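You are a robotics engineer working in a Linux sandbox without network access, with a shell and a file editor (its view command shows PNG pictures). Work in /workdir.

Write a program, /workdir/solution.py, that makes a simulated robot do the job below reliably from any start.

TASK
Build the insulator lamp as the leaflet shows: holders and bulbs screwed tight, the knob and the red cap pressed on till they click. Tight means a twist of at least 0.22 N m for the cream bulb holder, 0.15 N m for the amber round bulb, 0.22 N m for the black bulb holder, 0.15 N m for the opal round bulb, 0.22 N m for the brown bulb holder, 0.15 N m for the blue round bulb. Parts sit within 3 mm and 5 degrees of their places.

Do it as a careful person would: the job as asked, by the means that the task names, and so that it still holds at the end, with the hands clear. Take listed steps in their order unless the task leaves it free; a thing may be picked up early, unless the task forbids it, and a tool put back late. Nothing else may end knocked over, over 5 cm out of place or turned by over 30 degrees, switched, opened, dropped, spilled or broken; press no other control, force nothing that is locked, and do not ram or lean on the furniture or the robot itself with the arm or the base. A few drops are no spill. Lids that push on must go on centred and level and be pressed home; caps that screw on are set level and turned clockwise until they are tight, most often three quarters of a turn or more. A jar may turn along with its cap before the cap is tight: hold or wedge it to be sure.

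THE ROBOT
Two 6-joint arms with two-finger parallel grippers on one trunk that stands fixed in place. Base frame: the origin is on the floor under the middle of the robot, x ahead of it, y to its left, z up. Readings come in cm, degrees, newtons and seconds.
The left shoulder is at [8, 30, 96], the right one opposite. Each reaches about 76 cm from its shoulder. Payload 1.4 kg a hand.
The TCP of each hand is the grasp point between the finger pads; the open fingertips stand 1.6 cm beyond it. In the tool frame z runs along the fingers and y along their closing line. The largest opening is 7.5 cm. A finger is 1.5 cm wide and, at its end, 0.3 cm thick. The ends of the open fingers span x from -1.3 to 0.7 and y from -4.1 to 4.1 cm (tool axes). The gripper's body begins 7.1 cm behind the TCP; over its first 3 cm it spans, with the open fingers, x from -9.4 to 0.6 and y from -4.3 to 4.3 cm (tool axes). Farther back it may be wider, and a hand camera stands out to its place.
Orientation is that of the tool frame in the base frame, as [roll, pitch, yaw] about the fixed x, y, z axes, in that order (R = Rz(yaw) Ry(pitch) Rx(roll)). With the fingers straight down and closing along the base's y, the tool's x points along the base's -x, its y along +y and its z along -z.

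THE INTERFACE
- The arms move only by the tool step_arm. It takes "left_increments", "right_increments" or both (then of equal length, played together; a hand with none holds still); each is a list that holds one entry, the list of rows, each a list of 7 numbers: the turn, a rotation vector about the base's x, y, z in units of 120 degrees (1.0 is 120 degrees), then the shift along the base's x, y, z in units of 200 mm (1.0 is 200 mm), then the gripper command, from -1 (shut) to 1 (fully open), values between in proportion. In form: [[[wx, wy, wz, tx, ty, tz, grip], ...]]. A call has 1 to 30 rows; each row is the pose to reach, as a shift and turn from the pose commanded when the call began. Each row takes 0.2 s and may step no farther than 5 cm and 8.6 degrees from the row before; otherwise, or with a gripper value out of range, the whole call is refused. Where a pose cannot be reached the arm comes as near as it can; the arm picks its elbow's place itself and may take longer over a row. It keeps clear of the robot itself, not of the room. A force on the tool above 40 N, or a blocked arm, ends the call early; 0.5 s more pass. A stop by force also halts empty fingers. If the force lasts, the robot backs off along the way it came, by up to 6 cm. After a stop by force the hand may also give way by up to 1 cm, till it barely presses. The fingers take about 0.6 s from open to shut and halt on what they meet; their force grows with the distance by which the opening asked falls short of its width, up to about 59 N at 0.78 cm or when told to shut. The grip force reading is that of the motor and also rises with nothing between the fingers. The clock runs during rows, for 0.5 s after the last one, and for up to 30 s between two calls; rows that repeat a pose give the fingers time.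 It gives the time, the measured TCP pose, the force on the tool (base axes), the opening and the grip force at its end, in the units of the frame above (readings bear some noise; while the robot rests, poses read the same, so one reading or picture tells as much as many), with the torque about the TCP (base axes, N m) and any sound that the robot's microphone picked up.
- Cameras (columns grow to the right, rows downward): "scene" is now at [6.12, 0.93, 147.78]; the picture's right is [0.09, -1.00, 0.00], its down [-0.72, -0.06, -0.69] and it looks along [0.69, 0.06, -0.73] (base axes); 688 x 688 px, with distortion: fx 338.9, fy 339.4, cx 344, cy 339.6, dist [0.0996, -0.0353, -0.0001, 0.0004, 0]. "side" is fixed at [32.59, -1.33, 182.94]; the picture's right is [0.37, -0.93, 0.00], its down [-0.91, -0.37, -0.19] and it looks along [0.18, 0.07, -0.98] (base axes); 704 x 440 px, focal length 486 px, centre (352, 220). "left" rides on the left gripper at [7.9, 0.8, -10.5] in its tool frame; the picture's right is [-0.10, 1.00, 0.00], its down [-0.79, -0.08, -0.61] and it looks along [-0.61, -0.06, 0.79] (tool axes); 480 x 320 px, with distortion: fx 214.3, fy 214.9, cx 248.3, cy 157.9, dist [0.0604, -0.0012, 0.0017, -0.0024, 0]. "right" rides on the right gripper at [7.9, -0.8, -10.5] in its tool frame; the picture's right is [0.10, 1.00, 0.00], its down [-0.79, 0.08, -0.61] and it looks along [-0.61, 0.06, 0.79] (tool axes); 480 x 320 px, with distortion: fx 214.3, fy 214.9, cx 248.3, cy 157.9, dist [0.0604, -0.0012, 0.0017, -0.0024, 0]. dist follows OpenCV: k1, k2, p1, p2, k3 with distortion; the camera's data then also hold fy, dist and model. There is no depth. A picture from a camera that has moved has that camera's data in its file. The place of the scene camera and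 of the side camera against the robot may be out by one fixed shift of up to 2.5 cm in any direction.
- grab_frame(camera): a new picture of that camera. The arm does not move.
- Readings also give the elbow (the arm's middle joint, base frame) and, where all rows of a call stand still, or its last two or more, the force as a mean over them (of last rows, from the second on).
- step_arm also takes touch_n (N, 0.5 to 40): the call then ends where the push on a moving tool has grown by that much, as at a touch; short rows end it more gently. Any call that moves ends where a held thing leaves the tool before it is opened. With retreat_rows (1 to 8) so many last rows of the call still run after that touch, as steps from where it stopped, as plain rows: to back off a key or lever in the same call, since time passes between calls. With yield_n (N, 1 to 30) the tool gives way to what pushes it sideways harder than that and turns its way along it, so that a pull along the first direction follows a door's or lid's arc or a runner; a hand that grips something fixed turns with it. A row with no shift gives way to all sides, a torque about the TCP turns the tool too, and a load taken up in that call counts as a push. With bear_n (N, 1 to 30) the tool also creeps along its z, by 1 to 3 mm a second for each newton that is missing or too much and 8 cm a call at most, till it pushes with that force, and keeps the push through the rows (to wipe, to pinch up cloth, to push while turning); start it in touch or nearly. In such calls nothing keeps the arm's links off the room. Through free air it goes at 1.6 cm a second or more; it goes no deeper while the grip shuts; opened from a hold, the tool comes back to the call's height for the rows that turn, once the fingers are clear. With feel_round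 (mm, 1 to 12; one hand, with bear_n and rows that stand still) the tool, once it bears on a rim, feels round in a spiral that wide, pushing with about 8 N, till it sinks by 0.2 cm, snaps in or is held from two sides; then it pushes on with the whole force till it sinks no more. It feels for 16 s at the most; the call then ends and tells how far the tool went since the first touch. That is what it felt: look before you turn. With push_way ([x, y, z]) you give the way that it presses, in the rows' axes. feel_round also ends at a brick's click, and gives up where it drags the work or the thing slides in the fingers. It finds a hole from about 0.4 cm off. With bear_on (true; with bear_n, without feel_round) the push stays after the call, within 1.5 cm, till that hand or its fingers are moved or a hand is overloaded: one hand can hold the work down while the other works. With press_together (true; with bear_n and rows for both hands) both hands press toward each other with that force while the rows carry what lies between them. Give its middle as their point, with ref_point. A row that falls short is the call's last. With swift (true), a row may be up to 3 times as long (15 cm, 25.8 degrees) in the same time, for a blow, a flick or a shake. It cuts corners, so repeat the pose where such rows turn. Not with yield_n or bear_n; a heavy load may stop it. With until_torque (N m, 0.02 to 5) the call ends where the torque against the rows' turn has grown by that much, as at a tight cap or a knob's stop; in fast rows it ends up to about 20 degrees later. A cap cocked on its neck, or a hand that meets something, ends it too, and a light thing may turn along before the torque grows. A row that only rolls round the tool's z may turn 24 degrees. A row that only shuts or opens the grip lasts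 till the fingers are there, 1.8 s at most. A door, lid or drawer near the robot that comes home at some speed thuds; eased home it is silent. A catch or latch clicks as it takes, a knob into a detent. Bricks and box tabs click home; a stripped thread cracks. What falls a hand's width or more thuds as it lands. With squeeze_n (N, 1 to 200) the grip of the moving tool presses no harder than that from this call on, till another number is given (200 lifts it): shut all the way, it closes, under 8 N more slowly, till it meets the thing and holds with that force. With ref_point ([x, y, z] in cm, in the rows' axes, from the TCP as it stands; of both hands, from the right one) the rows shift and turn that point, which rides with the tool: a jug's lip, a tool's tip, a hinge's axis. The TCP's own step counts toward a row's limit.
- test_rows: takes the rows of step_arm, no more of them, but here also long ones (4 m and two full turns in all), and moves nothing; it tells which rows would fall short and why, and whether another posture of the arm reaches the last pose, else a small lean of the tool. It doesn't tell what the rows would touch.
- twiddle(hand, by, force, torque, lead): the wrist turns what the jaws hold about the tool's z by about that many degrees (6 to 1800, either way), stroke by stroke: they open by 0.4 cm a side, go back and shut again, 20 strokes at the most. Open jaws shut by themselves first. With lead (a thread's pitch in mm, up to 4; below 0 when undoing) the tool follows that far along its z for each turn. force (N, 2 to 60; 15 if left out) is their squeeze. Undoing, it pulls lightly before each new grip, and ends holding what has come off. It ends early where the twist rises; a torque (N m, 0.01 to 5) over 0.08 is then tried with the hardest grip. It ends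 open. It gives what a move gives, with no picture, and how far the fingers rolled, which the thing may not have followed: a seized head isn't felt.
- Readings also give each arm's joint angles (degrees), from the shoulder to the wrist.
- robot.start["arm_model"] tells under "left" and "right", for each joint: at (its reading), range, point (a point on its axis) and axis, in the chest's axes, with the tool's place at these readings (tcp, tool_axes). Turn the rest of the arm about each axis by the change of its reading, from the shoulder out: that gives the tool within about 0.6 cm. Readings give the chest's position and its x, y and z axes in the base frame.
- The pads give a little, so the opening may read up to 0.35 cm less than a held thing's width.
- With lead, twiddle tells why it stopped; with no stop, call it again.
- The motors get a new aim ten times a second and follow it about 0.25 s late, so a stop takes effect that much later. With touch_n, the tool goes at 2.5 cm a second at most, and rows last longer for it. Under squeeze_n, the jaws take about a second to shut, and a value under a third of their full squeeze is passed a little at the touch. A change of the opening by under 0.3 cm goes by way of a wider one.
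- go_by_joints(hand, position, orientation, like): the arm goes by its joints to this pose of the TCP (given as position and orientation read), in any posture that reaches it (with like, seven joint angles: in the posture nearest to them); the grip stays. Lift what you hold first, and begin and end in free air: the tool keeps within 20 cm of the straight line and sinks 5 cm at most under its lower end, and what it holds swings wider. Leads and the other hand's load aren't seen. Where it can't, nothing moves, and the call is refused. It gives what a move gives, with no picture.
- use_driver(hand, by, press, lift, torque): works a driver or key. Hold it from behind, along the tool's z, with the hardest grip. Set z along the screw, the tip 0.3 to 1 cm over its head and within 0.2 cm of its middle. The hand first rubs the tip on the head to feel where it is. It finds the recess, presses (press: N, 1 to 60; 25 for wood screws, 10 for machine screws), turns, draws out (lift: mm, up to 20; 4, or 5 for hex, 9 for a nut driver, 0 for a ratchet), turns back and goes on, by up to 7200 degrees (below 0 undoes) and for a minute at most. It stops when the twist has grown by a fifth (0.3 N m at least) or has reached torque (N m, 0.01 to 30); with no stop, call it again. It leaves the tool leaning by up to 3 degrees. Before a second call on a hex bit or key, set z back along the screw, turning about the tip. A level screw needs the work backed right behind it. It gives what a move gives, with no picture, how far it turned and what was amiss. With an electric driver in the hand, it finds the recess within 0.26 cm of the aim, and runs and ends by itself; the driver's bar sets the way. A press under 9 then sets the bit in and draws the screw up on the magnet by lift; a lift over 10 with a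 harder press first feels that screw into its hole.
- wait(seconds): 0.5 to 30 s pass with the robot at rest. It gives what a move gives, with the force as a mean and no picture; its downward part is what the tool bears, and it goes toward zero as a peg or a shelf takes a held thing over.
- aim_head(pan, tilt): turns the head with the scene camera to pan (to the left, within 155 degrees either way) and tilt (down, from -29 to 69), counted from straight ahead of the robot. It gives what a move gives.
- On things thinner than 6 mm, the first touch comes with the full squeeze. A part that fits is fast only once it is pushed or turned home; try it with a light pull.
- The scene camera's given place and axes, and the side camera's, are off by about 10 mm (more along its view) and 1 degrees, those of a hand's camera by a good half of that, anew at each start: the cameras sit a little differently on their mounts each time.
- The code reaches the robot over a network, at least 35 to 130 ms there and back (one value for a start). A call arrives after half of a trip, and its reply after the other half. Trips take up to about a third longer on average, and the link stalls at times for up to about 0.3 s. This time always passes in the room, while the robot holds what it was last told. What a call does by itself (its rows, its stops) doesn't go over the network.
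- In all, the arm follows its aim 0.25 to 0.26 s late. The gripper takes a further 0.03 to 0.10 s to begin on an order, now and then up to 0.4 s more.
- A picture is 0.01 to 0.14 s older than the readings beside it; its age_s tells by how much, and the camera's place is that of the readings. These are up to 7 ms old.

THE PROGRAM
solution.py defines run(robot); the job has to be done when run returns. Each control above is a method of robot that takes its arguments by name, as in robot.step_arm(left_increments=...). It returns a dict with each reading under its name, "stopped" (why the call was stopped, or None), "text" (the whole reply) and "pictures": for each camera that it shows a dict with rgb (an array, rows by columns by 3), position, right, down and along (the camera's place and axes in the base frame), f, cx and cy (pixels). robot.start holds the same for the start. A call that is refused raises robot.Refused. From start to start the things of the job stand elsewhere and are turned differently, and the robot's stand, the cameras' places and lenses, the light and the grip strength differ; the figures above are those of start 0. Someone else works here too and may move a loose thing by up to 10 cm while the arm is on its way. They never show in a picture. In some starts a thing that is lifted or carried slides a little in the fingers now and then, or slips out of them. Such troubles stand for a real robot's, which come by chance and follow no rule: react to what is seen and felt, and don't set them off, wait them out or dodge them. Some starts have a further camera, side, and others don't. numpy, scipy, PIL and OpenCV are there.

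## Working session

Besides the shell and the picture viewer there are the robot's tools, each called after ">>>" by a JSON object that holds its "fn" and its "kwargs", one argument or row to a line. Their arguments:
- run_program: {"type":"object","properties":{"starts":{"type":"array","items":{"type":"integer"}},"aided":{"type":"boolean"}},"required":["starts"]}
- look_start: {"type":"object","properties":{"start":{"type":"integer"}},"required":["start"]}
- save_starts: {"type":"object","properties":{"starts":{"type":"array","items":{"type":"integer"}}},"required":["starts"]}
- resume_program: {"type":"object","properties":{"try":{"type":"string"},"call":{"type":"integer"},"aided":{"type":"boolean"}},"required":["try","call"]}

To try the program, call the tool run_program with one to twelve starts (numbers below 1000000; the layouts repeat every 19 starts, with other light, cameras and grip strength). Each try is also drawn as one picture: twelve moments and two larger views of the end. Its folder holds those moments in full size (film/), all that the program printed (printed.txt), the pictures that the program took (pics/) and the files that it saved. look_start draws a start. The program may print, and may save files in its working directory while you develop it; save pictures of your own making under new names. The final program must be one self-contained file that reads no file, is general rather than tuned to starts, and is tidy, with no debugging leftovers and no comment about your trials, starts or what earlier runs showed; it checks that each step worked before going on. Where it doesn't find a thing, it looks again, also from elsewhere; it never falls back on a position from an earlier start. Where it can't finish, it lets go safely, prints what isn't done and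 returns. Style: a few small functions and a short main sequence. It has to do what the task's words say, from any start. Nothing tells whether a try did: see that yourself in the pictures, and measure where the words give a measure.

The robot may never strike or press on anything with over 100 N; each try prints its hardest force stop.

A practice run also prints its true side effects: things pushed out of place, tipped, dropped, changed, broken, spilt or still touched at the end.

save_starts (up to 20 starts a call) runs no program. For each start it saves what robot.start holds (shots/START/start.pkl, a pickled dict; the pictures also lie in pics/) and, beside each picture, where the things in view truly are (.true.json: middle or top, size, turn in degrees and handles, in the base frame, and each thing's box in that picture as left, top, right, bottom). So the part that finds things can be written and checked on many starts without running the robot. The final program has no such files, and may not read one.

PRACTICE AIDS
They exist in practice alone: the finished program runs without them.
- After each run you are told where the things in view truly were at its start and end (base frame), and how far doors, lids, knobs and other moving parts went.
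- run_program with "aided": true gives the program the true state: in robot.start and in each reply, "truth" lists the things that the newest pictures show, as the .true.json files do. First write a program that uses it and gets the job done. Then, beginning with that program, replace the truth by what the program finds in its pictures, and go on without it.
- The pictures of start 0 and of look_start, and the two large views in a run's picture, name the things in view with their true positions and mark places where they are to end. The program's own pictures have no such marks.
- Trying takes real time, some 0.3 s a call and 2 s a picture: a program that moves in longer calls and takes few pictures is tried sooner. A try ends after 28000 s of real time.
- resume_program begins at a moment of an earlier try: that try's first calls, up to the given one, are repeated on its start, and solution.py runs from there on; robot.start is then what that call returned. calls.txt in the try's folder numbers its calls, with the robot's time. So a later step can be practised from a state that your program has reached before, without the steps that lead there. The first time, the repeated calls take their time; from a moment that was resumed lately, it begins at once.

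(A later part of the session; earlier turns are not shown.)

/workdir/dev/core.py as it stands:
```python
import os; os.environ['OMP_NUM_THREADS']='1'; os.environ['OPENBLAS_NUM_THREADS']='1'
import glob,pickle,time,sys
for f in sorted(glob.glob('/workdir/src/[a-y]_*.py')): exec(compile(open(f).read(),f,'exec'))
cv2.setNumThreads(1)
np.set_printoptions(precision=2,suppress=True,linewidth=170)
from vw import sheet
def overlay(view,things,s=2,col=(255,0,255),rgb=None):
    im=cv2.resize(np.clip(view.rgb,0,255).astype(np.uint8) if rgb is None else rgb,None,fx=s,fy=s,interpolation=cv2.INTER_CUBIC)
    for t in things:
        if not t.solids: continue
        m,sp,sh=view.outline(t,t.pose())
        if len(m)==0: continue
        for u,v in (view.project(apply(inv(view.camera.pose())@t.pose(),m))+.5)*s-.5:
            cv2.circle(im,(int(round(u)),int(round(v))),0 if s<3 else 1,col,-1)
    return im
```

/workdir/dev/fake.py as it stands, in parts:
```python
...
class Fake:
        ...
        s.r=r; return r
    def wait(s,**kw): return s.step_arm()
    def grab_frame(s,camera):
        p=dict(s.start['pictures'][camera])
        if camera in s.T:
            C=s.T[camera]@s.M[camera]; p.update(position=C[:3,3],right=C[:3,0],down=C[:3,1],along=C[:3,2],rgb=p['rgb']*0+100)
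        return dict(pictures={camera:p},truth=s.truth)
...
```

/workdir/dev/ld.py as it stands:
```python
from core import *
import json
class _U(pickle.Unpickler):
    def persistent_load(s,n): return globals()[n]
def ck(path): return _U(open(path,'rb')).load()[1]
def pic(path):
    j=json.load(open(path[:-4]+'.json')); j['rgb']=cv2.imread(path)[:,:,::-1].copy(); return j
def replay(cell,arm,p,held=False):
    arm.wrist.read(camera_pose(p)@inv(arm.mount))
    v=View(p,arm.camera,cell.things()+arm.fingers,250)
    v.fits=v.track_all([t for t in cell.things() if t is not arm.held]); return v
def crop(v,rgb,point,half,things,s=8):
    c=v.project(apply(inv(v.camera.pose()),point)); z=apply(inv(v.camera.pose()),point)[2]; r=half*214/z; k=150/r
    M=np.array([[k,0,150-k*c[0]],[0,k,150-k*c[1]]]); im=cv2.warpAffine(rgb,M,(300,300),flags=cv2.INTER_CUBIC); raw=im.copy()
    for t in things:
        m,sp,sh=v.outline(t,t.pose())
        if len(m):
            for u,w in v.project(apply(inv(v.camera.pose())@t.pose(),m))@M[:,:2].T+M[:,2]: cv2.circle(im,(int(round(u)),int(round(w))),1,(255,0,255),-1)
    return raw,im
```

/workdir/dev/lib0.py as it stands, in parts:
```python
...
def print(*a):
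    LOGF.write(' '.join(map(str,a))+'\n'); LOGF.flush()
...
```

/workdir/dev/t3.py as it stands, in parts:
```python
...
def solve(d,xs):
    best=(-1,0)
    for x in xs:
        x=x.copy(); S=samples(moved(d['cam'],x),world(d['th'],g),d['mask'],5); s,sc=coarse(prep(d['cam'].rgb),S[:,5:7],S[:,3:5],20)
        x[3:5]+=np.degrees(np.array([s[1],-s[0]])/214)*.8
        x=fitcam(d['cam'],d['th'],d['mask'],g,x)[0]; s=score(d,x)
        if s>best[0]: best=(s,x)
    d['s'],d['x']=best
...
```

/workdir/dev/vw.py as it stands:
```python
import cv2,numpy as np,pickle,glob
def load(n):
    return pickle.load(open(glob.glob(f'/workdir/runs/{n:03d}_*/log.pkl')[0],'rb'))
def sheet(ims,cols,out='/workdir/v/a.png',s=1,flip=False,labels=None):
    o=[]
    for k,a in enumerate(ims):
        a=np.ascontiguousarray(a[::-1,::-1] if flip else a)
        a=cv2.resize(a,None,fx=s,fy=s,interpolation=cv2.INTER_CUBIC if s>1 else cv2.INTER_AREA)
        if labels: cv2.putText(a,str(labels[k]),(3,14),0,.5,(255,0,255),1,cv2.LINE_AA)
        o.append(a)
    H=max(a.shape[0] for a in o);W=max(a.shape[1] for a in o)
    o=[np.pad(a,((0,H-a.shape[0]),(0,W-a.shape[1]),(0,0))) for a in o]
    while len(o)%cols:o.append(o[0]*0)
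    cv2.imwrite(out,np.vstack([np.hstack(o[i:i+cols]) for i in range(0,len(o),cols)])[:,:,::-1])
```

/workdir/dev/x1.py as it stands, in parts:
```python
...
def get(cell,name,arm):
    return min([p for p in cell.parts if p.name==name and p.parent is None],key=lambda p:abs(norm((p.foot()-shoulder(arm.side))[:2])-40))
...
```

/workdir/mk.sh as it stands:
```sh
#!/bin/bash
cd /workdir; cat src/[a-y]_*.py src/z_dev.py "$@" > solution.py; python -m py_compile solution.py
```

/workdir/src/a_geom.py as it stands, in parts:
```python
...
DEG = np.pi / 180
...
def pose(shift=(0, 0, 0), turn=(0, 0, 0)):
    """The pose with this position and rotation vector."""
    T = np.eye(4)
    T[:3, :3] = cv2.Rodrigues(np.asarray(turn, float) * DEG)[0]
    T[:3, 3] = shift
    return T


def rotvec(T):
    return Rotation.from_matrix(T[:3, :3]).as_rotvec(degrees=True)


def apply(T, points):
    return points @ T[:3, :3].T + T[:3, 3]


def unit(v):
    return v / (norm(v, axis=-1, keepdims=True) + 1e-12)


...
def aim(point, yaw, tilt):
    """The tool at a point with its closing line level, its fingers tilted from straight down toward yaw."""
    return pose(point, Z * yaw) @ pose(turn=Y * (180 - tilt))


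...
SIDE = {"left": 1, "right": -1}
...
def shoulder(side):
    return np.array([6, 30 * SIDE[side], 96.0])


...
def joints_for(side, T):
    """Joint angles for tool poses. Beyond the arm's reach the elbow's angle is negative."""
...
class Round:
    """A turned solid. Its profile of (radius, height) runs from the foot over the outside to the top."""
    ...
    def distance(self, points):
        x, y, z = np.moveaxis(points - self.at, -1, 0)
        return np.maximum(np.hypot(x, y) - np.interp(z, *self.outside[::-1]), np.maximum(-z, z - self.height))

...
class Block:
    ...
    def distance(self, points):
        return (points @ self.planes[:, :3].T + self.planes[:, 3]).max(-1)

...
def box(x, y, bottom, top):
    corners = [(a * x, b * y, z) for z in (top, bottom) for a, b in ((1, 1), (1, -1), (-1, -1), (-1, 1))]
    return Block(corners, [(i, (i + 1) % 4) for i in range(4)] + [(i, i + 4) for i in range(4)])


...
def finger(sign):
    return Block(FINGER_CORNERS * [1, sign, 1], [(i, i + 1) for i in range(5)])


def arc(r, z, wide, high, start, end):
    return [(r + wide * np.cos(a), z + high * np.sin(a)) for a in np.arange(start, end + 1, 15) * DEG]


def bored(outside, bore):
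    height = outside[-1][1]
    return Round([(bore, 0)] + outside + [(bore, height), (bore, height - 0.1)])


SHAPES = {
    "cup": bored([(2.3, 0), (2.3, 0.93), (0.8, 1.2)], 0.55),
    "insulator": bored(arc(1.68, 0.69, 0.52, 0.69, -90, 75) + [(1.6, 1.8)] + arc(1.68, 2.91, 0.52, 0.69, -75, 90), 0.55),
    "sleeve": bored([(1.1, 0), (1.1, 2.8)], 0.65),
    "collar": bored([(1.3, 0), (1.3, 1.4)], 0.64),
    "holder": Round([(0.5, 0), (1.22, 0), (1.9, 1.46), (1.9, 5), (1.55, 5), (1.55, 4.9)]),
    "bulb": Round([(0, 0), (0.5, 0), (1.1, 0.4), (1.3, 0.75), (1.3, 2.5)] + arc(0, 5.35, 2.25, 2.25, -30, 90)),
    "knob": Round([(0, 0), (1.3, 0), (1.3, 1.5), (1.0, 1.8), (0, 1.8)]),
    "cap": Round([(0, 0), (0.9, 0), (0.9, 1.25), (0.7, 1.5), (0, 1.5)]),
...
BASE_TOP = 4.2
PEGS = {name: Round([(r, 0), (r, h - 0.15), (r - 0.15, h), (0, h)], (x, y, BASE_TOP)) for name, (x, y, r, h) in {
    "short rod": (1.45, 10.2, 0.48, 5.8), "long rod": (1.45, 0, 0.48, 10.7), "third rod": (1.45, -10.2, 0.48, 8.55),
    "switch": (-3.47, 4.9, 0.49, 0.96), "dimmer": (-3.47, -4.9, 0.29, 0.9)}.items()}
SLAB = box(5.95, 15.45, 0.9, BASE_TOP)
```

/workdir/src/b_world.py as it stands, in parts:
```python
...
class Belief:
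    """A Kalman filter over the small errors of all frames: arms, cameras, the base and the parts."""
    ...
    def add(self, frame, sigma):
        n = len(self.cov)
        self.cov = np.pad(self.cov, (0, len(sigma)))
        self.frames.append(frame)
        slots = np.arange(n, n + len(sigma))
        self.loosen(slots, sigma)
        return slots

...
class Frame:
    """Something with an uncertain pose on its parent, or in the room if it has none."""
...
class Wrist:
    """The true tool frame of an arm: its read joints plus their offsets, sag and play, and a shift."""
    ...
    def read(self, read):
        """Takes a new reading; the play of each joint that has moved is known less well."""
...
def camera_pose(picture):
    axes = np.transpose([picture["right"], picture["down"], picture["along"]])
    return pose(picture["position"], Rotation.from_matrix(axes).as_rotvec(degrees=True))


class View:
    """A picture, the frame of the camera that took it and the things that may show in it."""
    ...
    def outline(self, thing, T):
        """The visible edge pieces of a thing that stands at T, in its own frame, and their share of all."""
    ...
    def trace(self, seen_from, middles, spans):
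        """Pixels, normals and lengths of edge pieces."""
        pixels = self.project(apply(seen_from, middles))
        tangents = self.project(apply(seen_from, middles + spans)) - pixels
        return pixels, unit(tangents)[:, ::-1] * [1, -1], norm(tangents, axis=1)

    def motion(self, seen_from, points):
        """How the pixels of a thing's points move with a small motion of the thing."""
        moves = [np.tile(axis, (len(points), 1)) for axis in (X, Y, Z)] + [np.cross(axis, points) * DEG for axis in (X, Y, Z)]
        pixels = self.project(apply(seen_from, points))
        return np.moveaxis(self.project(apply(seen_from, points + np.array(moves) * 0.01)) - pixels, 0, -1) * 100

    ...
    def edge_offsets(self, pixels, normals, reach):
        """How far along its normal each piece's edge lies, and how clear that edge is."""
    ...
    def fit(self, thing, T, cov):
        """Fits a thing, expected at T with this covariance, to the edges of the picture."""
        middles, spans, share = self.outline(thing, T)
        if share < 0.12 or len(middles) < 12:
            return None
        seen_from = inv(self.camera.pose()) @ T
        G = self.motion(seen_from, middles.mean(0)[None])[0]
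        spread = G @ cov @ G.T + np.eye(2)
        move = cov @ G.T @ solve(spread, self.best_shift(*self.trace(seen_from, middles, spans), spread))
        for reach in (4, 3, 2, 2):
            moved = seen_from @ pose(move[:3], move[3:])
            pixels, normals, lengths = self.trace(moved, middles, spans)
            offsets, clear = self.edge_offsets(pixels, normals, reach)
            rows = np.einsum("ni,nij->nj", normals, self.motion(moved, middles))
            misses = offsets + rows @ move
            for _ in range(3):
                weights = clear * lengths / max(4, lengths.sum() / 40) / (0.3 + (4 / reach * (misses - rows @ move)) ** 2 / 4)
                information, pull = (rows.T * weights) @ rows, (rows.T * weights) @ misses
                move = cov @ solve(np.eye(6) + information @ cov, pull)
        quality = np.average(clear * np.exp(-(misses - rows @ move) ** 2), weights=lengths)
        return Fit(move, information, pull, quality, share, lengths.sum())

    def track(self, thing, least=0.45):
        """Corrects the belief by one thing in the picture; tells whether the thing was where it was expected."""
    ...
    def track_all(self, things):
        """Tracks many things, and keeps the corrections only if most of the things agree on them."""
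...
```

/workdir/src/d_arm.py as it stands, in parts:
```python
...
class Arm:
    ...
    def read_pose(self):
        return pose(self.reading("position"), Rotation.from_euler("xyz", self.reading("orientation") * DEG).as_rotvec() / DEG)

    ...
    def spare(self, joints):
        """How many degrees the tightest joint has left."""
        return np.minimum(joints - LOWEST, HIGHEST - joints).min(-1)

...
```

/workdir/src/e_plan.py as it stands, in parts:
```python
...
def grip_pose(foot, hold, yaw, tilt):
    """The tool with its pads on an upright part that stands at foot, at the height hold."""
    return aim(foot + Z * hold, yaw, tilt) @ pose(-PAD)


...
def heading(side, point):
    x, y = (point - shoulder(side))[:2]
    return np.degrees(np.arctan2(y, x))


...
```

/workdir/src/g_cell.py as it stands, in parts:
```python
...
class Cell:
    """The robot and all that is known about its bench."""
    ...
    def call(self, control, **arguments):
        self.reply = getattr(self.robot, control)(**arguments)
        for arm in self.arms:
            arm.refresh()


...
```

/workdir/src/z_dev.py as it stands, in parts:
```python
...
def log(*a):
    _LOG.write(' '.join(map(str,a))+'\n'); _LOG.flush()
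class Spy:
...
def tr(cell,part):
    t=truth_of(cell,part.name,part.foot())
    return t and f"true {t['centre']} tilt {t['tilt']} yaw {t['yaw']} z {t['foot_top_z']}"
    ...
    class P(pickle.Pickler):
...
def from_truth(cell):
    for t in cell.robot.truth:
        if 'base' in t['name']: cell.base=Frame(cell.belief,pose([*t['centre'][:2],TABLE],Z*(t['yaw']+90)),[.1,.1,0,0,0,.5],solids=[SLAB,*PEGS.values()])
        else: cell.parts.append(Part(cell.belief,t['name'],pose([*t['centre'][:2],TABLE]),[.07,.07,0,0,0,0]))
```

View /workdir/v/a.png

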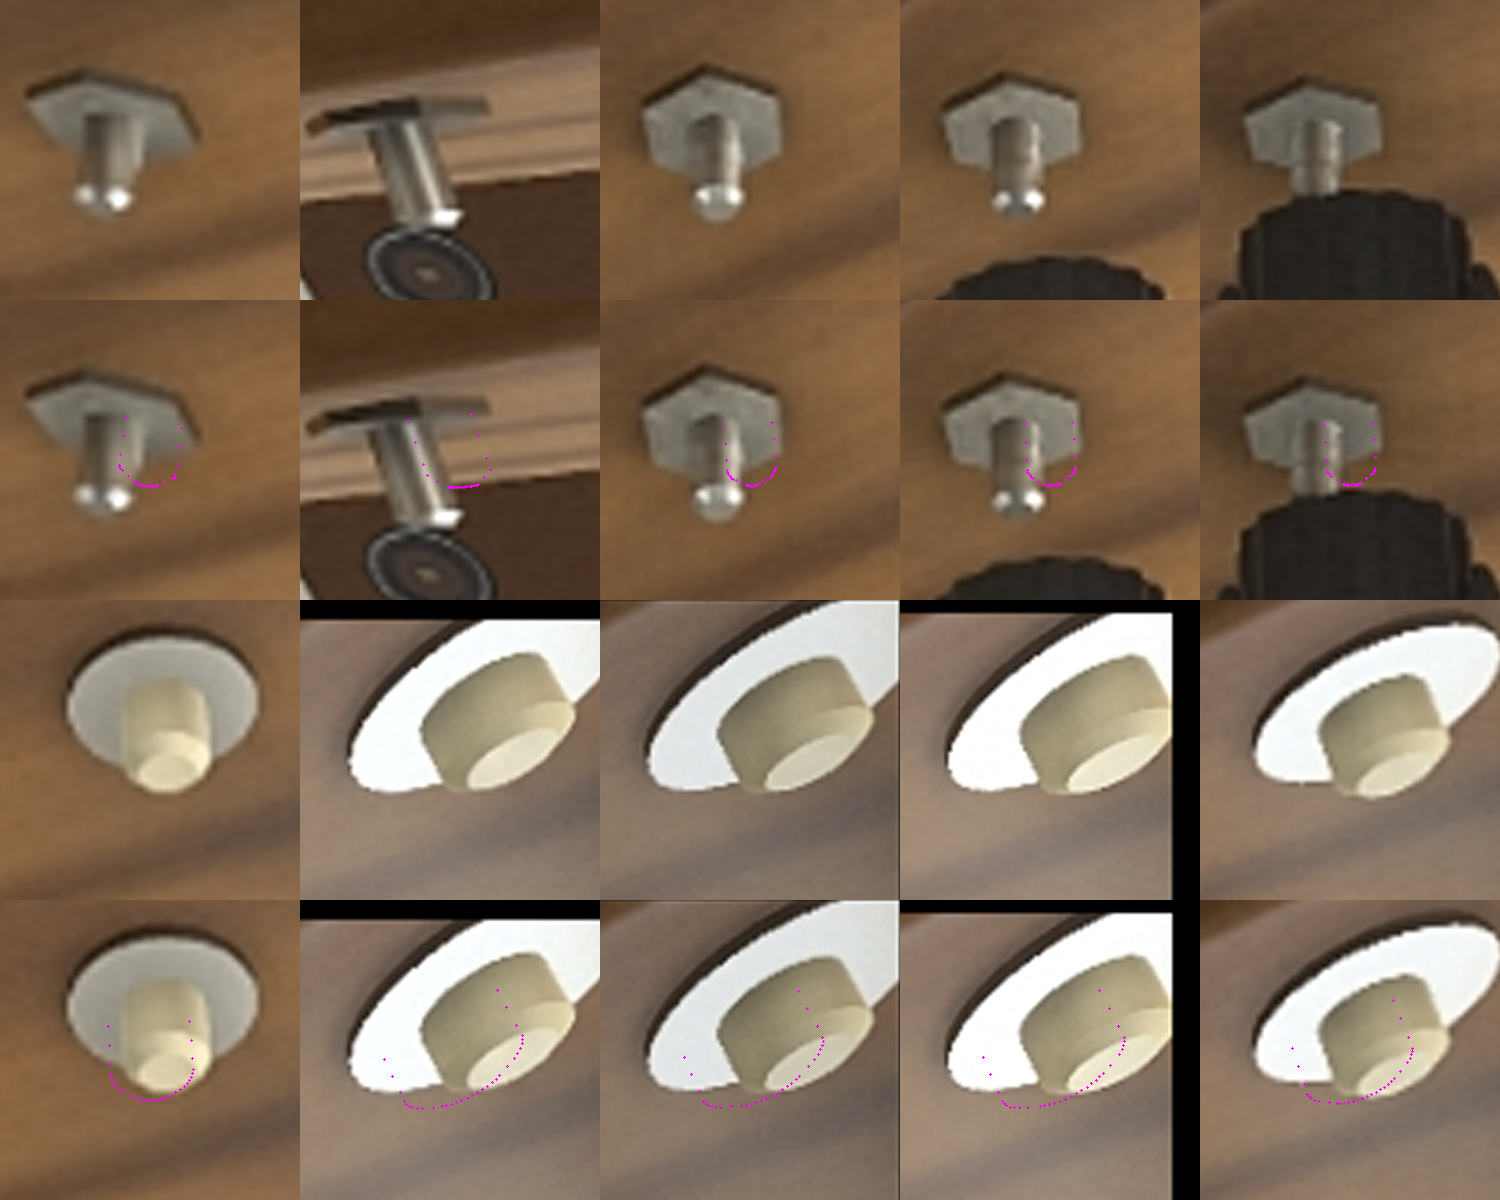

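```bash
cd /workdir/dev && python - <<'EOF'
import json,glob,collections
S=collections.defaultdict(set)
for f in glob.glob('../shots/*/pics/*.true.json'):
    for t in json.load(open(f))['things']: S[t['name']].add(tuple(t['size']))
for k,v in S.items(): print(k,v)
EOF
cat > u6.py <<'EOF'
from core import *
st=int(sys.argv[1]); rng=np.random.default_rng(1)
L=pickle.load(open(f'../runs/005_start{st}/log.pkl','rb')); S=L[0]['r']
def readpose(r,h): return pose(r[h+'_position'],Rotation.from_euler('xyz',r[h+'_orientation'],degrees=True).as_rotvec(degrees=True))
B=Belief(); tr={}
for l in L:
    for t in l.get('truth') or []: tr.setdefault((t['name'],round(t['centre'][0]),round(t['centre'][1])),t)
parts=[]
sh={'switch':Round([(1.1,0),(1.1,.1),(.5,.1),(.5,.8),(.35,1),(0,1)]),'dimmer':Round([(.3,.15),(.3,1.15),(.2,1.3),(0,1.3)])}
for t in tr.values():
    k=t['name'].split()[-1]
    if k=='base': b=Frame(B,pose([*(t['centre'][:2]),74],Z*(t['yaw']+90)),[.05,.05,0,0,0,.4],solids=[SLAB]); base=b
    else: b=Frame(B,pose([*(t['centre'][:2]),74]),[.04,.04,0,0,0,0],solids=[SHAPES[k]]); parts.append(b)
pegs={n:Frame(B,pose(PEGS[n].at*([1,1.05,1] if n in sh else 1)),[.15,.15,.1,0,0,0],base,[sh.get(n) or Round(PEGS[n].profile)]) for n in PEGS}
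W={};C={};M={};F={}
for h in SIDE:
    W[h]=Wrist(B,h,readpose(S,h)); M[h]=inv(readpose(S,h))@camera_pose(S['pictures'][h])
    C[h]=Frame(B,M[h],[.5]*3+[.5]*3,W[h]); F[h]=[Frame(B,pose(),[0]*6,W[h],[finger(s)]) for s in (1,-1)]
for h in SIDE:
  Q=[l for l in L if l['kind']=='pic' and l['cam']==h and l['tag'][:3]=='cal']
  for n,l in enumerate(Q):
    W[h].read(camera_pose(l['pic'])@inv(M[h]))
    for f,s in zip(F[h],(1,-1)): f.origin=pose(Y*s*l['r'][h+'_width']/2)
    v=View(l['pic'],C[h],parts+[base]+F[h]+list(pegs.values()),250)
    fits=[v.track(b) for b in F[h]]+list(v.track_all(parts+[base]).values())
    if n>8:
        for p in pegs.values(): v.track(p)
print(st,rotvec(base.pose()))
for n,p in pegs.items(): print(n,p.origin[:3,3],np.sqrt(np.diag(B.cov)[p.slots[:3]]))
EOF
(python u6.py 2 > /tmp/a2 &  python u6.py 17 > /tmp/a17; wait); python u6.py 12; cat /tmp/a2 /tmp/a17
```

```text
oak lamp base {(31.0, 12.0, 15.0)}
brass cup {(4.6, 4.6, 1.2)}
brown insulator {(4.4, 4.2, 3.6)}
white insulator {(4.4, 4.2, 3.6)}
steel collar {(2.6, 2.6, 1.4)}
green insulator {(4.4, 4.2, 3.6)}
copper sleeve {(2.2, 2.2, 2.8)}
cream bulb holder {(3.8, 3.8, 5.0)}
amber round bulb {(4.4, 4.5, 7.6)}
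black bulb holder {(3.8, 3.8, 5.0)}
opal round bulb {(4.4, 4.5, 7.6)}
brown bulb holder {(3.8, 3.8, 5.0)}
blue round bulb {(4.4, 4.5, 7.6)}
12 [ 0.    0.   -1.16]
short rod [ 1.4  10.2   4.21] [0.01 0.01 0.01]
long rod [ 1.43 -0.05  4.32] [0.01 0.01 0.01]
third rod [  1.5  -10.27   4.19] [0.01 0.01 0.01]
switch [-3.8   5.15  4.35] [0.01 0.01 0.01]
dimmer [-3.74 -5.26  4.22] [0.01 0.01 0.02]
2 [ 0.    0.   -4.54]
short rod [ 1.43 10.25  4.2 ] [0.01 0.01 0.02]
long rod [ 1.5  -0.03  4.3 ] [0.01 0.01 0.01]
third rod [  1.55 -10.28   4.18] [0.01 0.01 0.01]
switch [-3.77  5.17  4.32] [0.01 0.01 0.01]
dimmer [-3.67 -5.29  4.18] [0.01 0.01 0.02]
17 [0.   0.   1.28]
short rod [ 1.37 10.21  4.23] [0.01 0.01 0.02]
long rod [ 1.42 -0.03  4.18] [0.01 0.01 0.01]
third rod [  1.49 -10.27   4.22] [0.01 0.01 0.01]
switch [-3.82  5.16  4.35] [0.01 0.01 0.01]
dimmer [-3.77 -5.28  4.21] [0.01 0.01 0.02]
```

```bash
cd /workdir && python - <<'EOF'
s=open('src/a_geom.py').read()
i=s.index('PEGS = {'); 
s=s[:i]+'''PEGS = {name: Round([(r, 0), (r, h - 0.2), (r - 0.15, h), (0, h)], (x, y, BASE_TOP)) for name, (x, y, r, h) in {
    "short rod": (1.46, 10.24, 0.48, 5.8), "long rod": (1.46, 0, 0.48, 10.8), "third rod": (1.46, -10.24, 0.48, 8.6),
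    "switch": (-3.77, 5.22, 0.5, 1.15), "dimmer": (-3.77, -5.22, 0.3, 1.3)}.items()}
WASHERS = [Round([(r, 0), (r, 0.15), (0.3, 0.15)], PEGS[name].at) for name, r in (("switch", 1.1), ("dimmer", 0.78))]
SLAB = box(5.95, 15.45, 0.9, BASE_TOP)
BASE = [SLAB, *PEGS.values(), *WASHERS]
'''
open('src/a_geom.py','w').write(s)
s=open('src/z_dev.py').read().replace("solids=[SLAB,*PEGS.values()]","solids=BASE"); open('src/z_dev.py','w').write(s)
EOF
cd dev; cat > u7.py <<'EOF'
from ld import *
import collections
acc=collections.defaultdict(lambda:[np.zeros((2,2)),np.zeros(2),0,0]); crops=collections.defaultdict(list)
def readpose(r,h): return pose(r[h+'_position'],Rotation.from_euler('xyz',r[h+'_orientation'],degrees=True).as_rotvec(degrees=True))
for st in (2,17,12):
  L=pickle.load(open(f'../runs/005_start{st}/log.pkl','rb')); S=L[0]['r']
  B=Belief(); tr={}
  for l in L:
    for t in l.get('truth') or []: tr.setdefault((t['name'],round(t['centre'][0]),round(t['centre'][1])),t)
  parts=[]
  for t in tr.values():
    k=t['name'].split()[-1]
    if k=='base': b=Frame(B,pose([*(t['centre'][:2]),74],Z*(t['yaw']+90)),[.05,.05,0,0,0,.4],solids=BASE); base=b
    else: b=Frame(B,pose([*(t['centre'][:2]),74]),[.04,.04,0,0,0,0],solids=[SHAPES[k]]); parts.append(b)
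    b.kind=k
  W={};C={};M={};F={}
  for h in SIDE:
    W[h]=Wrist(B,h,readpose(S,h)); M[h]=inv(readpose(S,h))@camera_pose(S['pictures'][h])
    C[h]=Frame(B,M[h],[.5]*3+[.5]*3,W[h]); F[h]=[Frame(B,pose(),[0]*6,W[h],[finger(s)]) for s in (1,-1)]
  for h in SIDE:
    Q=[l for l in L if l['kind']=='pic' and l['cam']==h and l['tag'][:3]=='cal']
    for n,l in enumerate(Q[::2]):
      W[h].read(camera_pose(l['pic'])@inv(M[h]))
      for f,s in zip(F[h],(1,-1)): f.origin=pose(Y*s*l['r'][h+'_width']/2)
      v=View(l['pic'],C[h],parts+[base]+F[h],250)
      [v.track(b) for b in F[h]]; fits=v.track_all(parts+[base])
      if n<4: continue
      for t,f in fits.items():
        if not f or f.quality<.5: continue
        sf=inv(v.camera.pose())@t.pose(); m,sp,sh=v.outline(t,t.pose()); px,nr,ln=v.trace(sf,m,sp); off,cl=v.edge_offsets(px,nr,2); G=np.einsum('ni,nij->nj',nr,v.motion(sf,m))[:,:3]
        d=norm(apply(sf,t.solids[0].centre))
        if sh>.9 and t.kind!='base': crops[t.kind].append((d,crop(v,l['pic']['rgb'],apply(t.pose(),t.solids[0].centre),t.solids[0].extent*1.1,[t])[1]) if d<26 else (99,None))
        for i in range(len(m)):
          if t.kind=='base':
            so=min(range(len(BASE)),key=lambda k:abs(BASE[k].distance(m[i:i+1])[0])); s=BASE[so]
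            if so==0:
              ax=1 if abs(abs(m[i,1])-15.45)<.01 and abs(abs(m[i,0])-5.95)>.01 else 0; rad=np.eye(3)[ax]*np.sign(m[i,ax]); key=('slab',ax,int(np.sign(m[i,ax])),round(m[i,2])>3.9 and abs(sp[i,2])<.01)
            else: q=m[i]-s.at; rad=unit(q*[1,1,0]); key=('peg',so,'sil' if abs(sp[i,2])>.01 and q[2]<s.height-.2 else 'top')
          else:
            rad=unit(m[i]*[1,1,0]); ring=abs(sp[i,2])<1e-6; key=(t.kind,round(m[i,2]*2)/2 if t.kind in('bulb','insulator') or not ring else round(m[i,2],2),'ring %.1f'%norm(m[i,:2]) if ring and t.kind not in('bulb',) else 'sil')
          a=np.array([G[i]@rad,G[i,2]]); w=cl[i]*ln[i]/(1+off[i]**2); A=acc[key]; A[0]+=w*np.outer(a,a); A[1]+=w*a*off[i]; A[2]+=ln[i]; A[3]+=cl[i]*ln[i]
for k in sorted(acc,key=str):
  A=acc[k]
  if A[2]>150: print(k,solve(A[0]+np.eye(2)*.03*np.trace(A[0]),A[1]),'len %d clear %.2f'%(A[2],A[3]/A[2]))
ims=[]
for k,c in crops.items(): ims+=([x[1] for x in sorted(c,key=lambda x:x[0]) if x[1] is not None][::2]+[np.zeros((300,300,3),np.uint8)]*4)[:4]
sheet(ims,6,s=.85)
EOF
python u7.py
```

```text
('bulb', 0.0, 'sil') [-0.18  0.  ] len 494 clear 0.89
('bulb', 0.5, 'sil') [0.01 0.15] len 2747 clear 0.87
('bulb', 1.0, 'sil') [-0.03  0.04] len 2089 clear 0.78
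('bulb', 1.5, 'sil') [-0.03 -0.  ] len 552 clear 0.93
('bulb', 2.0, 'sil') [-0.05 -0.  ] len 1103 clear 0.95
('bulb', 2.5, 'sil') [-0.01 -0.01] len 1445 clear 0.99
('bulb', 3.0, 'sil') [-0.07  0.03] len 1162 clear 1.00
('bulb', 3.5, 'sil') [-0.08  0.03] len 586 clear 1.00
('bulb', 4.0, 'sil') [-0.03  0.01] len 1259 clear 1.00
('bulb', 4.5, 'sil') [ 0. -0.] len 1125 clear 1.00
('bulb', 5.0, 'sil') [ 0. -0.] len 1892 clear 1.00
('bulb', 5.5, 'sil') [ 0. -0.] len 1294 clear 1.00
('bulb', 6.0, 'sil') [ 0. -0.] len 1917 clear 1.00
('bulb', 6.5, 'sil') [-0.   -0.01] len 2036 clear 1.00
('bulb', 7.0, 'sil') [-0.01 -0.01] len 2534 clear 1.00
('bulb', 7.5, 'sil') [-0.01 -0.03] len 1887 clear 1.00
('collar', 0.5, 'sil') [-0.01 -0.  ] len 278 clear 0.74
('collar', 1.0, 'sil') [-0.03 -0.  ] len 153 clear 0.95
('collar', 1.5, 'sil') [-0.03 -0.  ] len 211 clear 0.97
('collar', np.float64(0.0), 'ring 1.3') [-0.01  0.04] len 1067 clear 0.82
('collar', np.float64(1.4), 'ring 0.6') [-0.02 -0.04] len 1464 clear 0.99
('collar', np.float64(1.4), 'ring 1.3') [-0.02 -0.04] len 2912 clear 0.96
('cup', 0.0, 'sil') [ 0. -0.] len 389 clear 1.00
('cup', 0.5, 'sil') [ 0.02 -0.  ] len 796 clear 0.99
('cup', 1.0, 'sil') [-0.01 -0.  ] len 582 clear 0.98
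('cup', np.float64(0.0), 'ring 2.3') [-0.04 -0.  ] len 7076 clear 1.00
('cup', np.float64(0.93), 'ring 2.3') [-0.05  0.02] len 15707 clear 0.97
('cup', np.float64(1.2), 'ring 0.6') [-0.03 -0.01] len 3717 clear 1.00
('holder', 0.0, 'sil') [ 0.02 -0.01] len 446 clear 0.88
('holder', 0.5, 'sil') [ 0.06 -0.03] len 920 clear 0.88
('holder', 1.0, 'sil') [ 0.06 -0.03] len 471 clear 0.93
('holder', 1.5, 'sil') [-0.03 -0.13] len 1024 clear 0.92
('holder', 2.0, 'sil') [-0.04 -0.  ] len 1109 clear 0.92
('holder', 2.5, 'sil') [-0.03 -0.  ] len 564 clear 0.93
('holder', 3.0, 'sil') [-0.02 -0.  ] len 1168 clear 0.93
('holder', 3.5, 'sil') [-0.01 -0.  ] len 1198 clear 0.94
('holder', 4.0, 'sil') [-0.01 -0.  ] len 602 clear 0.94
('holder', 4.5, 'sil') [-0.01  0.  ] len 1220 clear 0.97
('holder', 5.0, 'sil') [-0. -0.] len 836 clear 0.96
('holder', np.float64(0.0), 'ring 1.2') [-0.    0.02] len 2537 clear 0.94
('holder', np.float64(1.46), 'ring 1.9') [-0.01 -0.06] len 2376 clear 0.89
('holder', np.float64(5.0), 'ring 1.5') [0.02 0.  ] len 330 clear 1.00
('holder', np.float64(5.0), 'ring 1.6') [0.02 0.02] len 12916 clear 0.94
('holder', np.float64(5.0), 'ring 1.9') [-0.01 -0.  ] len 16110 clear 0.92
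('insulator', 0.0, 'ring 1.8') [-0.01 -0.02] len 715 clear 0.96
('insulator', 0.0, 'ring 1.9') [-0.04  0.01] len 1535 clear 0.90
('insulator', 0.0, 'ring 2.0') [-0.01  0.01] len 1325 clear 0.94
('insulator', 0.0, 'sil') [-0.04  0.  ] len 215 clear 0.94
('insulator', 0.5, 'ring 2.1') [-0.03  0.  ] len 1132 clear 0.94
('insulator', 0.5, 'ring 2.2') [-0.02  0.03] len 1521 clear 0.96
('insulator', 0.5, 'sil') [-0.03  0.02] len 803 clear 0.94
('insulator', 1.0, 'ring 2.0') [-0.01 -0.06] len 211 clear 0.84
('insulator', 1.0, 'ring 2.1') [ 0.01 -0.02] len 290 clear 0.88
('insulator', 1.0, 'ring 2.2') [-0.01  0.  ] len 430 clear 0.93
('insulator', 1.0, 'sil') [-0.01 -0.03] len 861 clear 0.90
('insulator', 1.5, 'ring 1.8') [ 0.   -0.04] len 159 clear 0.88
('insulator', 1.5, 'sil') [-0.04 -0.02] len 324 clear 0.93
('insulator', 2.0, 'ring 1.6') [ 0.04 -0.04] len 161 clear 0.92
('insulator', 2.0, 'ring 1.8') [ 0.02 -0.01] len 1786 clear 0.86
('insulator', 2.0, 'sil') [ 0.01 -0.01] len 370 clear 0.94
('insulator', 2.5, 'ring 1.9') [-0.01 -0.01] len 1647 clear 0.86
('insulator', 2.5, 'ring 2.0') [0.02 0.01] len 1344 clear 0.88
('insulator', 2.5, 'ring 2.1') [-0.   -0.03] len 1159 clear 0.86
('insulator', 2.5, 'ring 2.2') [-0.02  0.  ] len 826 clear 0.95
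('insulator', 2.5, 'sil') [-0.04 -0.04] len 861 clear 0.88
('insulator', 3.0, 'ring 2.2') [-0.01  0.02] len 1577 clear 0.98
('insulator', 3.0, 'sil') [-0.02  0.02] len 1008 clear 0.92
('insulator', 3.5, 'ring 0.6') [ 0.02 -0.07] len 3663 clear 0.97
('insulator', 3.5, 'ring 1.8') [ 0.   -0.01] len 1401 clear 0.94
('insulator', 3.5, 'ring 1.9') [0.01 0.  ] len 1859 clear 0.98
('insulator', 3.5, 'ring 2.0') [0.01 0.  ] len 1604 clear 0.99
('insulator', 3.5, 'ring 2.1') [0.01 0.  ] len 1142 clear 0.99
('insulator', 3.5, 'sil') [-0.01  0.01] len 797 clear 0.94
('peg', 1, 'sil') [-0.01 -0.  ] len 4920 clear 0.95
('peg', 1, 'top') [-0.01 -0.01] len 668 clear 0.92
('peg', 2, 'sil') [ 0. -0.] len 11444 clear 0.93
('peg', 2, 'top') [ 0.02 -0.01] len 783 clear 0.91
('peg', 3, 'sil') [-0. -0.] len 9930 clear 0.91
('peg', 3, 'top') [-0.01 -0.01] len 852 clear 0.93
('peg', 4, 'sil') [-0.02  0.  ] len 981 clear 0.90
('peg', 4, 'top') [ 0.01 -0.02] len 969 clear 0.93
('peg', 5, 'sil') [-0.01  0.  ] len 1158 clear 0.95
('peg', 5, 'top') [0.   0.04] len 616 clear 0.98
('peg', 6, 'top') [0.   0.04] len 3554 clear 0.98
('peg', 7, 'top') [0.02 0.06] len 2672 clear 0.99
('slab', 0, -1, np.False_) [-0.05  0.  ] len 2870 clear 0.90
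('slab', 0, -1, np.True_) [-0.04 -0.03] len 18055 clear 0.99
('slab', 0, 1, np.False_) [0.05 0.  ] len 1108 clear 0.94
('slab', 0, 1, np.True_) [-0.01 -0.03] len 14523 clear 0.78
('slab', 1, -1, np.True_) [-0.03 -0.02] len 6278 clear 0.97
('slab', 1, 1, np.True_) [ 0.02 -0.08] len 4513 clear 0.78
('sleeve', 0.0, 'sil') [-0.04 -0.  ] len 172 clear 0.99
('sleeve', 0.5, 'sil') [-0.03 -0.  ] len 352 clear 1.00
('sleeve', 1.0, 'sil') [-0.03 -0.  ] len 182 clear 1.00
('sleeve', 1.5, 'sil') [-0.03 -0.  ] len 377 clear 1.00
('sleeve', 2.0, 'sil') [-0.01 -0.  ] len 397 clear 1.00
('sleeve', 2.5, 'sil') [-0.01 -0.  ] len 413 clear 0.99
('sleeve', np.float64(0.0), 'ring 1.1') [-0.02  0.04] len 1519 clear 0.99
('sleeve', np.float64(2.8), 'ring 0.7') [-0.02 -0.02] len 2048 clear 1.00
('sleeve', np.float64(2.8), 'ring 1.1') [-0.02 -0.04] len 3682 clear 0.96
```

View /workdir/v/a.png

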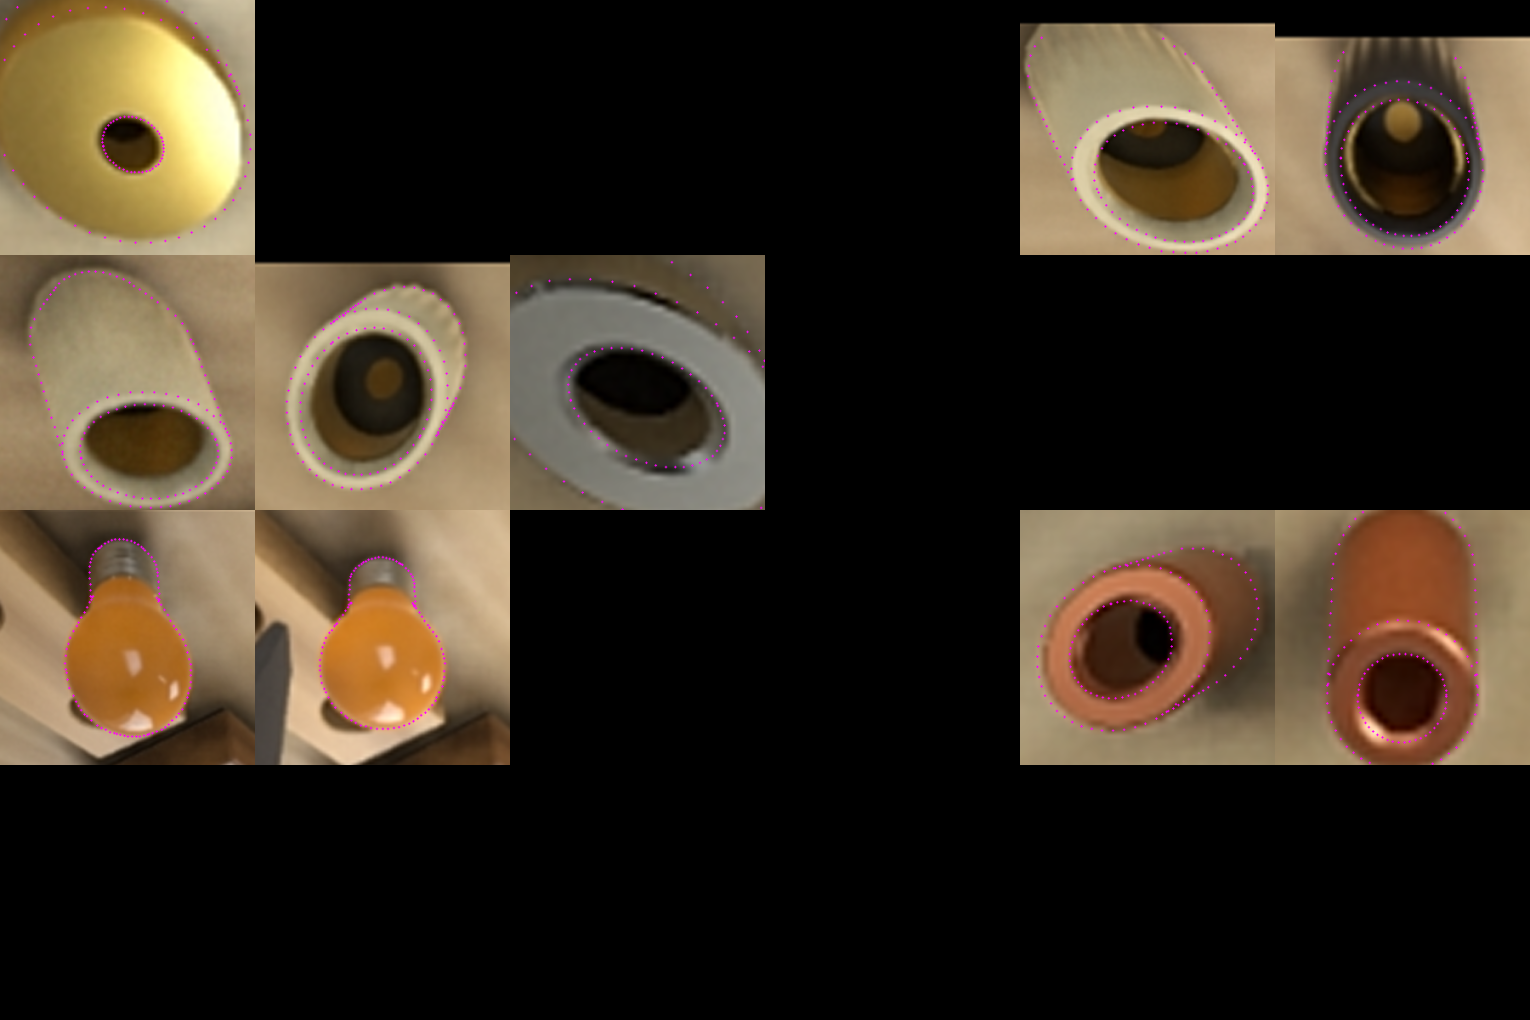

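```bash
cd /workdir && python - <<'EOF'
s=open('src/a_geom.py').read()
i=s.index('SHAPES = {'); j=s.index('    "knob"')
s=s[:i]+'''SHAPES = {
    "cup": bored([(2.26, 0), (2.26, 0.95), (0.8, 1.2)], 0.52),
    "insulator": bored(arc(1.66, 0.7, 0.52, 0.7, -90, 75) + [(1.6, 1.8)] + arc(1.67, 2.9, 0.52, 0.69, -75, 90), 0.57),
    "sleeve": bored([(1.08, 0.03), (1.08, 2.77)], 0.63),
    "collar": bored([(1.28, 0.03), (1.28, 1.37)], 0.62),
    "holder": Round([(0.5, 0), (1.23, 0), (1.88, 1.33), (1.89, 5), (1.57, 5), (1.57, 4.9)]),
    "bulb": Round([(0, 0), (0.35, 0), (1.05, 0.5), (1.27, 0.8), (1.27, 2.55), (1.55, 3.45)] + arc(0, 5.35, 2.24, 2.24, -30, 90)),
'''+s[j:]
s=s.replace('SLAB = box(5.95, 15.45, 0.9, BASE_TOP)','SLAB = box(5.93, 15.44, 0.9, BASE_TOP - 0.03)').replace('[(r, 0), (r, 0.15), (0.3, 0.15)]','[(r, 0), (r, 0.2), (0.3, 0.2)]').replace('("dimmer", 0.78)','("dimmer", 0.8)')
open('src/a_geom.py','w').write(s)
EOF
cat > dev/x6.py <<'EOF'
SURVEY=[(-25,30,96,0,0),(5,32,94,-35,10),(-50,36,94,35,15),(-25,40,95,0,35),(0,26,96,10,-15),(-60,34,95,-10,-10)]
def survey_pose(side,h,r,z,dy,tilt):
    s=SIDE[side]; p=shoulder(side)*[1,1,0]+[r*np.cos(h*s*DEG),r*np.sin(h*s*DEG),z]
    return aim(p,(h+dy)*s,tilt)
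def run(robot):
    robot=Spy(robot); LOG=[]
    try:
        cell=Cell(robot); rec=lambda cam:LOG.append(dict(cam=cam,r={k:v for k,v in cell.reply.items() if k!='pictures'},pic=robot.grab_frame(camera=cam)['pictures'][cam],truth=robot.truth))
        home={a:a.wrist.joints_for(aim([15,52*SIDE[a.side],100],68*SIDE[a.side],0)) for a in cell.arms}
        for a in cell.arms: a.run([home[a]])
        cell.call('aim_head',pan=0,tilt=56); rec('scene')
        for a in cell.arms:
            for v in SURVEY:
                J=a.wrist.joints_for(survey_pose(a.side,*v)); log(v,J,a.spare(J)); a.run([J]); rec(a.side)
            a.run([home[a]])
        pickle.dump((dict(robot.start,pictures={k:dict(p,rgb=None) for k,p in robot.start['pictures'].items()}),LOG),open('log.pkl','wb'))
        a=cell.arms[0]; rng=np.random.default_rng(int(abs(robot.start['left_position'][1])*100)); out=[]
        while len(out)<90:
            foot=np.array([rng.uniform(16,32),rng.uniform(-15,55),74]); T=grip_pose(foot,rng.choice([1,2.4,4.4,9]),heading('left',foot)+rng.uniform(-110,110),rng.uniform(-35,45))
            if a.spare(joints_for('left',T))<3: continue
            now=a.read_pose(); rows=[[*rotvec(P@inv(now))/120,*(P-now)[:3,3]/20,1] for P in (T,)]
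            try: t=robot.r.test_rows(left_increments=[np.array(rows).tolist()])['text']
            except robot.Refused as e: t='REFUSED '+str(e)
            out.append((T,t))
        pickle.dump(out,open('plate.pkl','wb')); log(*[t for T,t in out[:8]])
    except Exception: log(traceback.format_exc())
EOF
./mk.sh dev/x6.py && python dev/fake.py 0; cat /tmp/fk/dbg.txt | head -30
```

```text
real 0.05346941947937012
Traceback (most recent call last):
  File "solution.py", line 781, in run
    cell.call('aim_head',pan=0,tilt=56); rec('scene')
    ~~~~~~~~~^^^^^^^^^^^^^^^^^^^^^^^^^^
  File "solution.py", line 712, in call
    self.reply = getattr(self.robot, control)(**arguments)
                 ~~~~~~~^^^^^^^^^^^^^^^^^^^^^
  File "solution.py", line 730, in __getattr__
    f=getattr(s.r,k)
AttributeError: 'Fake' object has no attribute 'aim_head'
```

```bash
cd /workdir && sed -i 's/    def wait(s,\*\*kw): return s.step_arm()/    def wait(s,**kw): return s.step_arm()\n    aim_head=test_rows=wait/' dev/fake.py && python dev/fake.py 0; cat /tmp/fk/dbg.txt | head -30
```

```text
real 0.3066740036010742
(-25, 30, 96, 0, 0) [-25.12  15.13  77.86  86.19   0.    -0.12] 14.808435385323904
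(5, 32, 94, -35, 10) [ 3.59 10.51 87.14 73.07  5.52 33.18] 27.93125182797877
(-50, 36, 94, 35, 15) [-50.25  15.47  80.96  70.21  -8.61 -34.32] 30.789162864000957
(-25, 40, 95, 0, 35) [-25.12   6.06  95.03  42.63  -0.07  -0.1 ] 58.368284255641974
(0, 26, 96, 10, -15) [ 2.48 19.86 76.16 98.24  1.95 -7.26] 2.7594646652956953
(-60, 34, 95, -10, -10) [-61.95  34.39  54.81  99.93  -1.4    7.93] 1.0748811366769786
(-25, 30, 96, 0, 0) [25.12 15.13 77.86 86.19 -0.    0.12] 14.808435385323904
(5, 32, 94, -35, 10) [ -3.59  10.51  87.14  73.07  -5.52 -33.18] 27.93125182797877
(-50, 36, 94, 35, 15) [50.25 15.47 80.96 70.21  8.61 34.32] 30.789162864000957
(-25, 40, 95, 0, 35) [25.12  6.06 95.03 42.63  0.07  0.1 ] 58.368284255641974
(0, 26, 96, 10, -15) [-2.48 19.86 76.16 98.24 -1.95  7.26] 2.7594646652956953
(-60, 34, 95, -10, -10) [61.95 34.39 54.81 99.93  1.4  -7.93] 1.0748811366769786
       
```

```bash
cd /workdir && sed -i 's/(0,26,96,10,-15),(-60,34,95,-10,-10)/(0,26,93,10,-12),(-60,32,93,-10,-5)/' dev/x6.py && ./mk.sh dev/x6.py && python dev/fake.py 0; cat /tmp/fk/dbg.txt | head -6
```

```text
real 0.2510192394256592
(-25, 30, 96, 0, 0) [-25.12  15.13  77.86  86.19   0.    -0.12] 14.808435385323904
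(5, 32, 94, -35, 10) [ 3.59 10.51 87.14 73.07  5.52 33.18] 27.93125182797877
(-50, 36, 94, 35, 15) [-50.25  15.47  80.96  70.21  -8.61 -34.32] 30.789162864000957
(-25, 40, 95, 0, 35) [-25.12   6.06  95.03  42.63  -0.07  -0.1 ] 58.368284255641974
(0, 26, 93, 10, -12) [ 2.31 18.29 84.02 88.95  1.6  -7.53] 12.05186484538585
(-60, 32, 93, -10, -5) [-61.76  24.99  72.28  86.88  -0.72   8.21] 14.115088052810265
```

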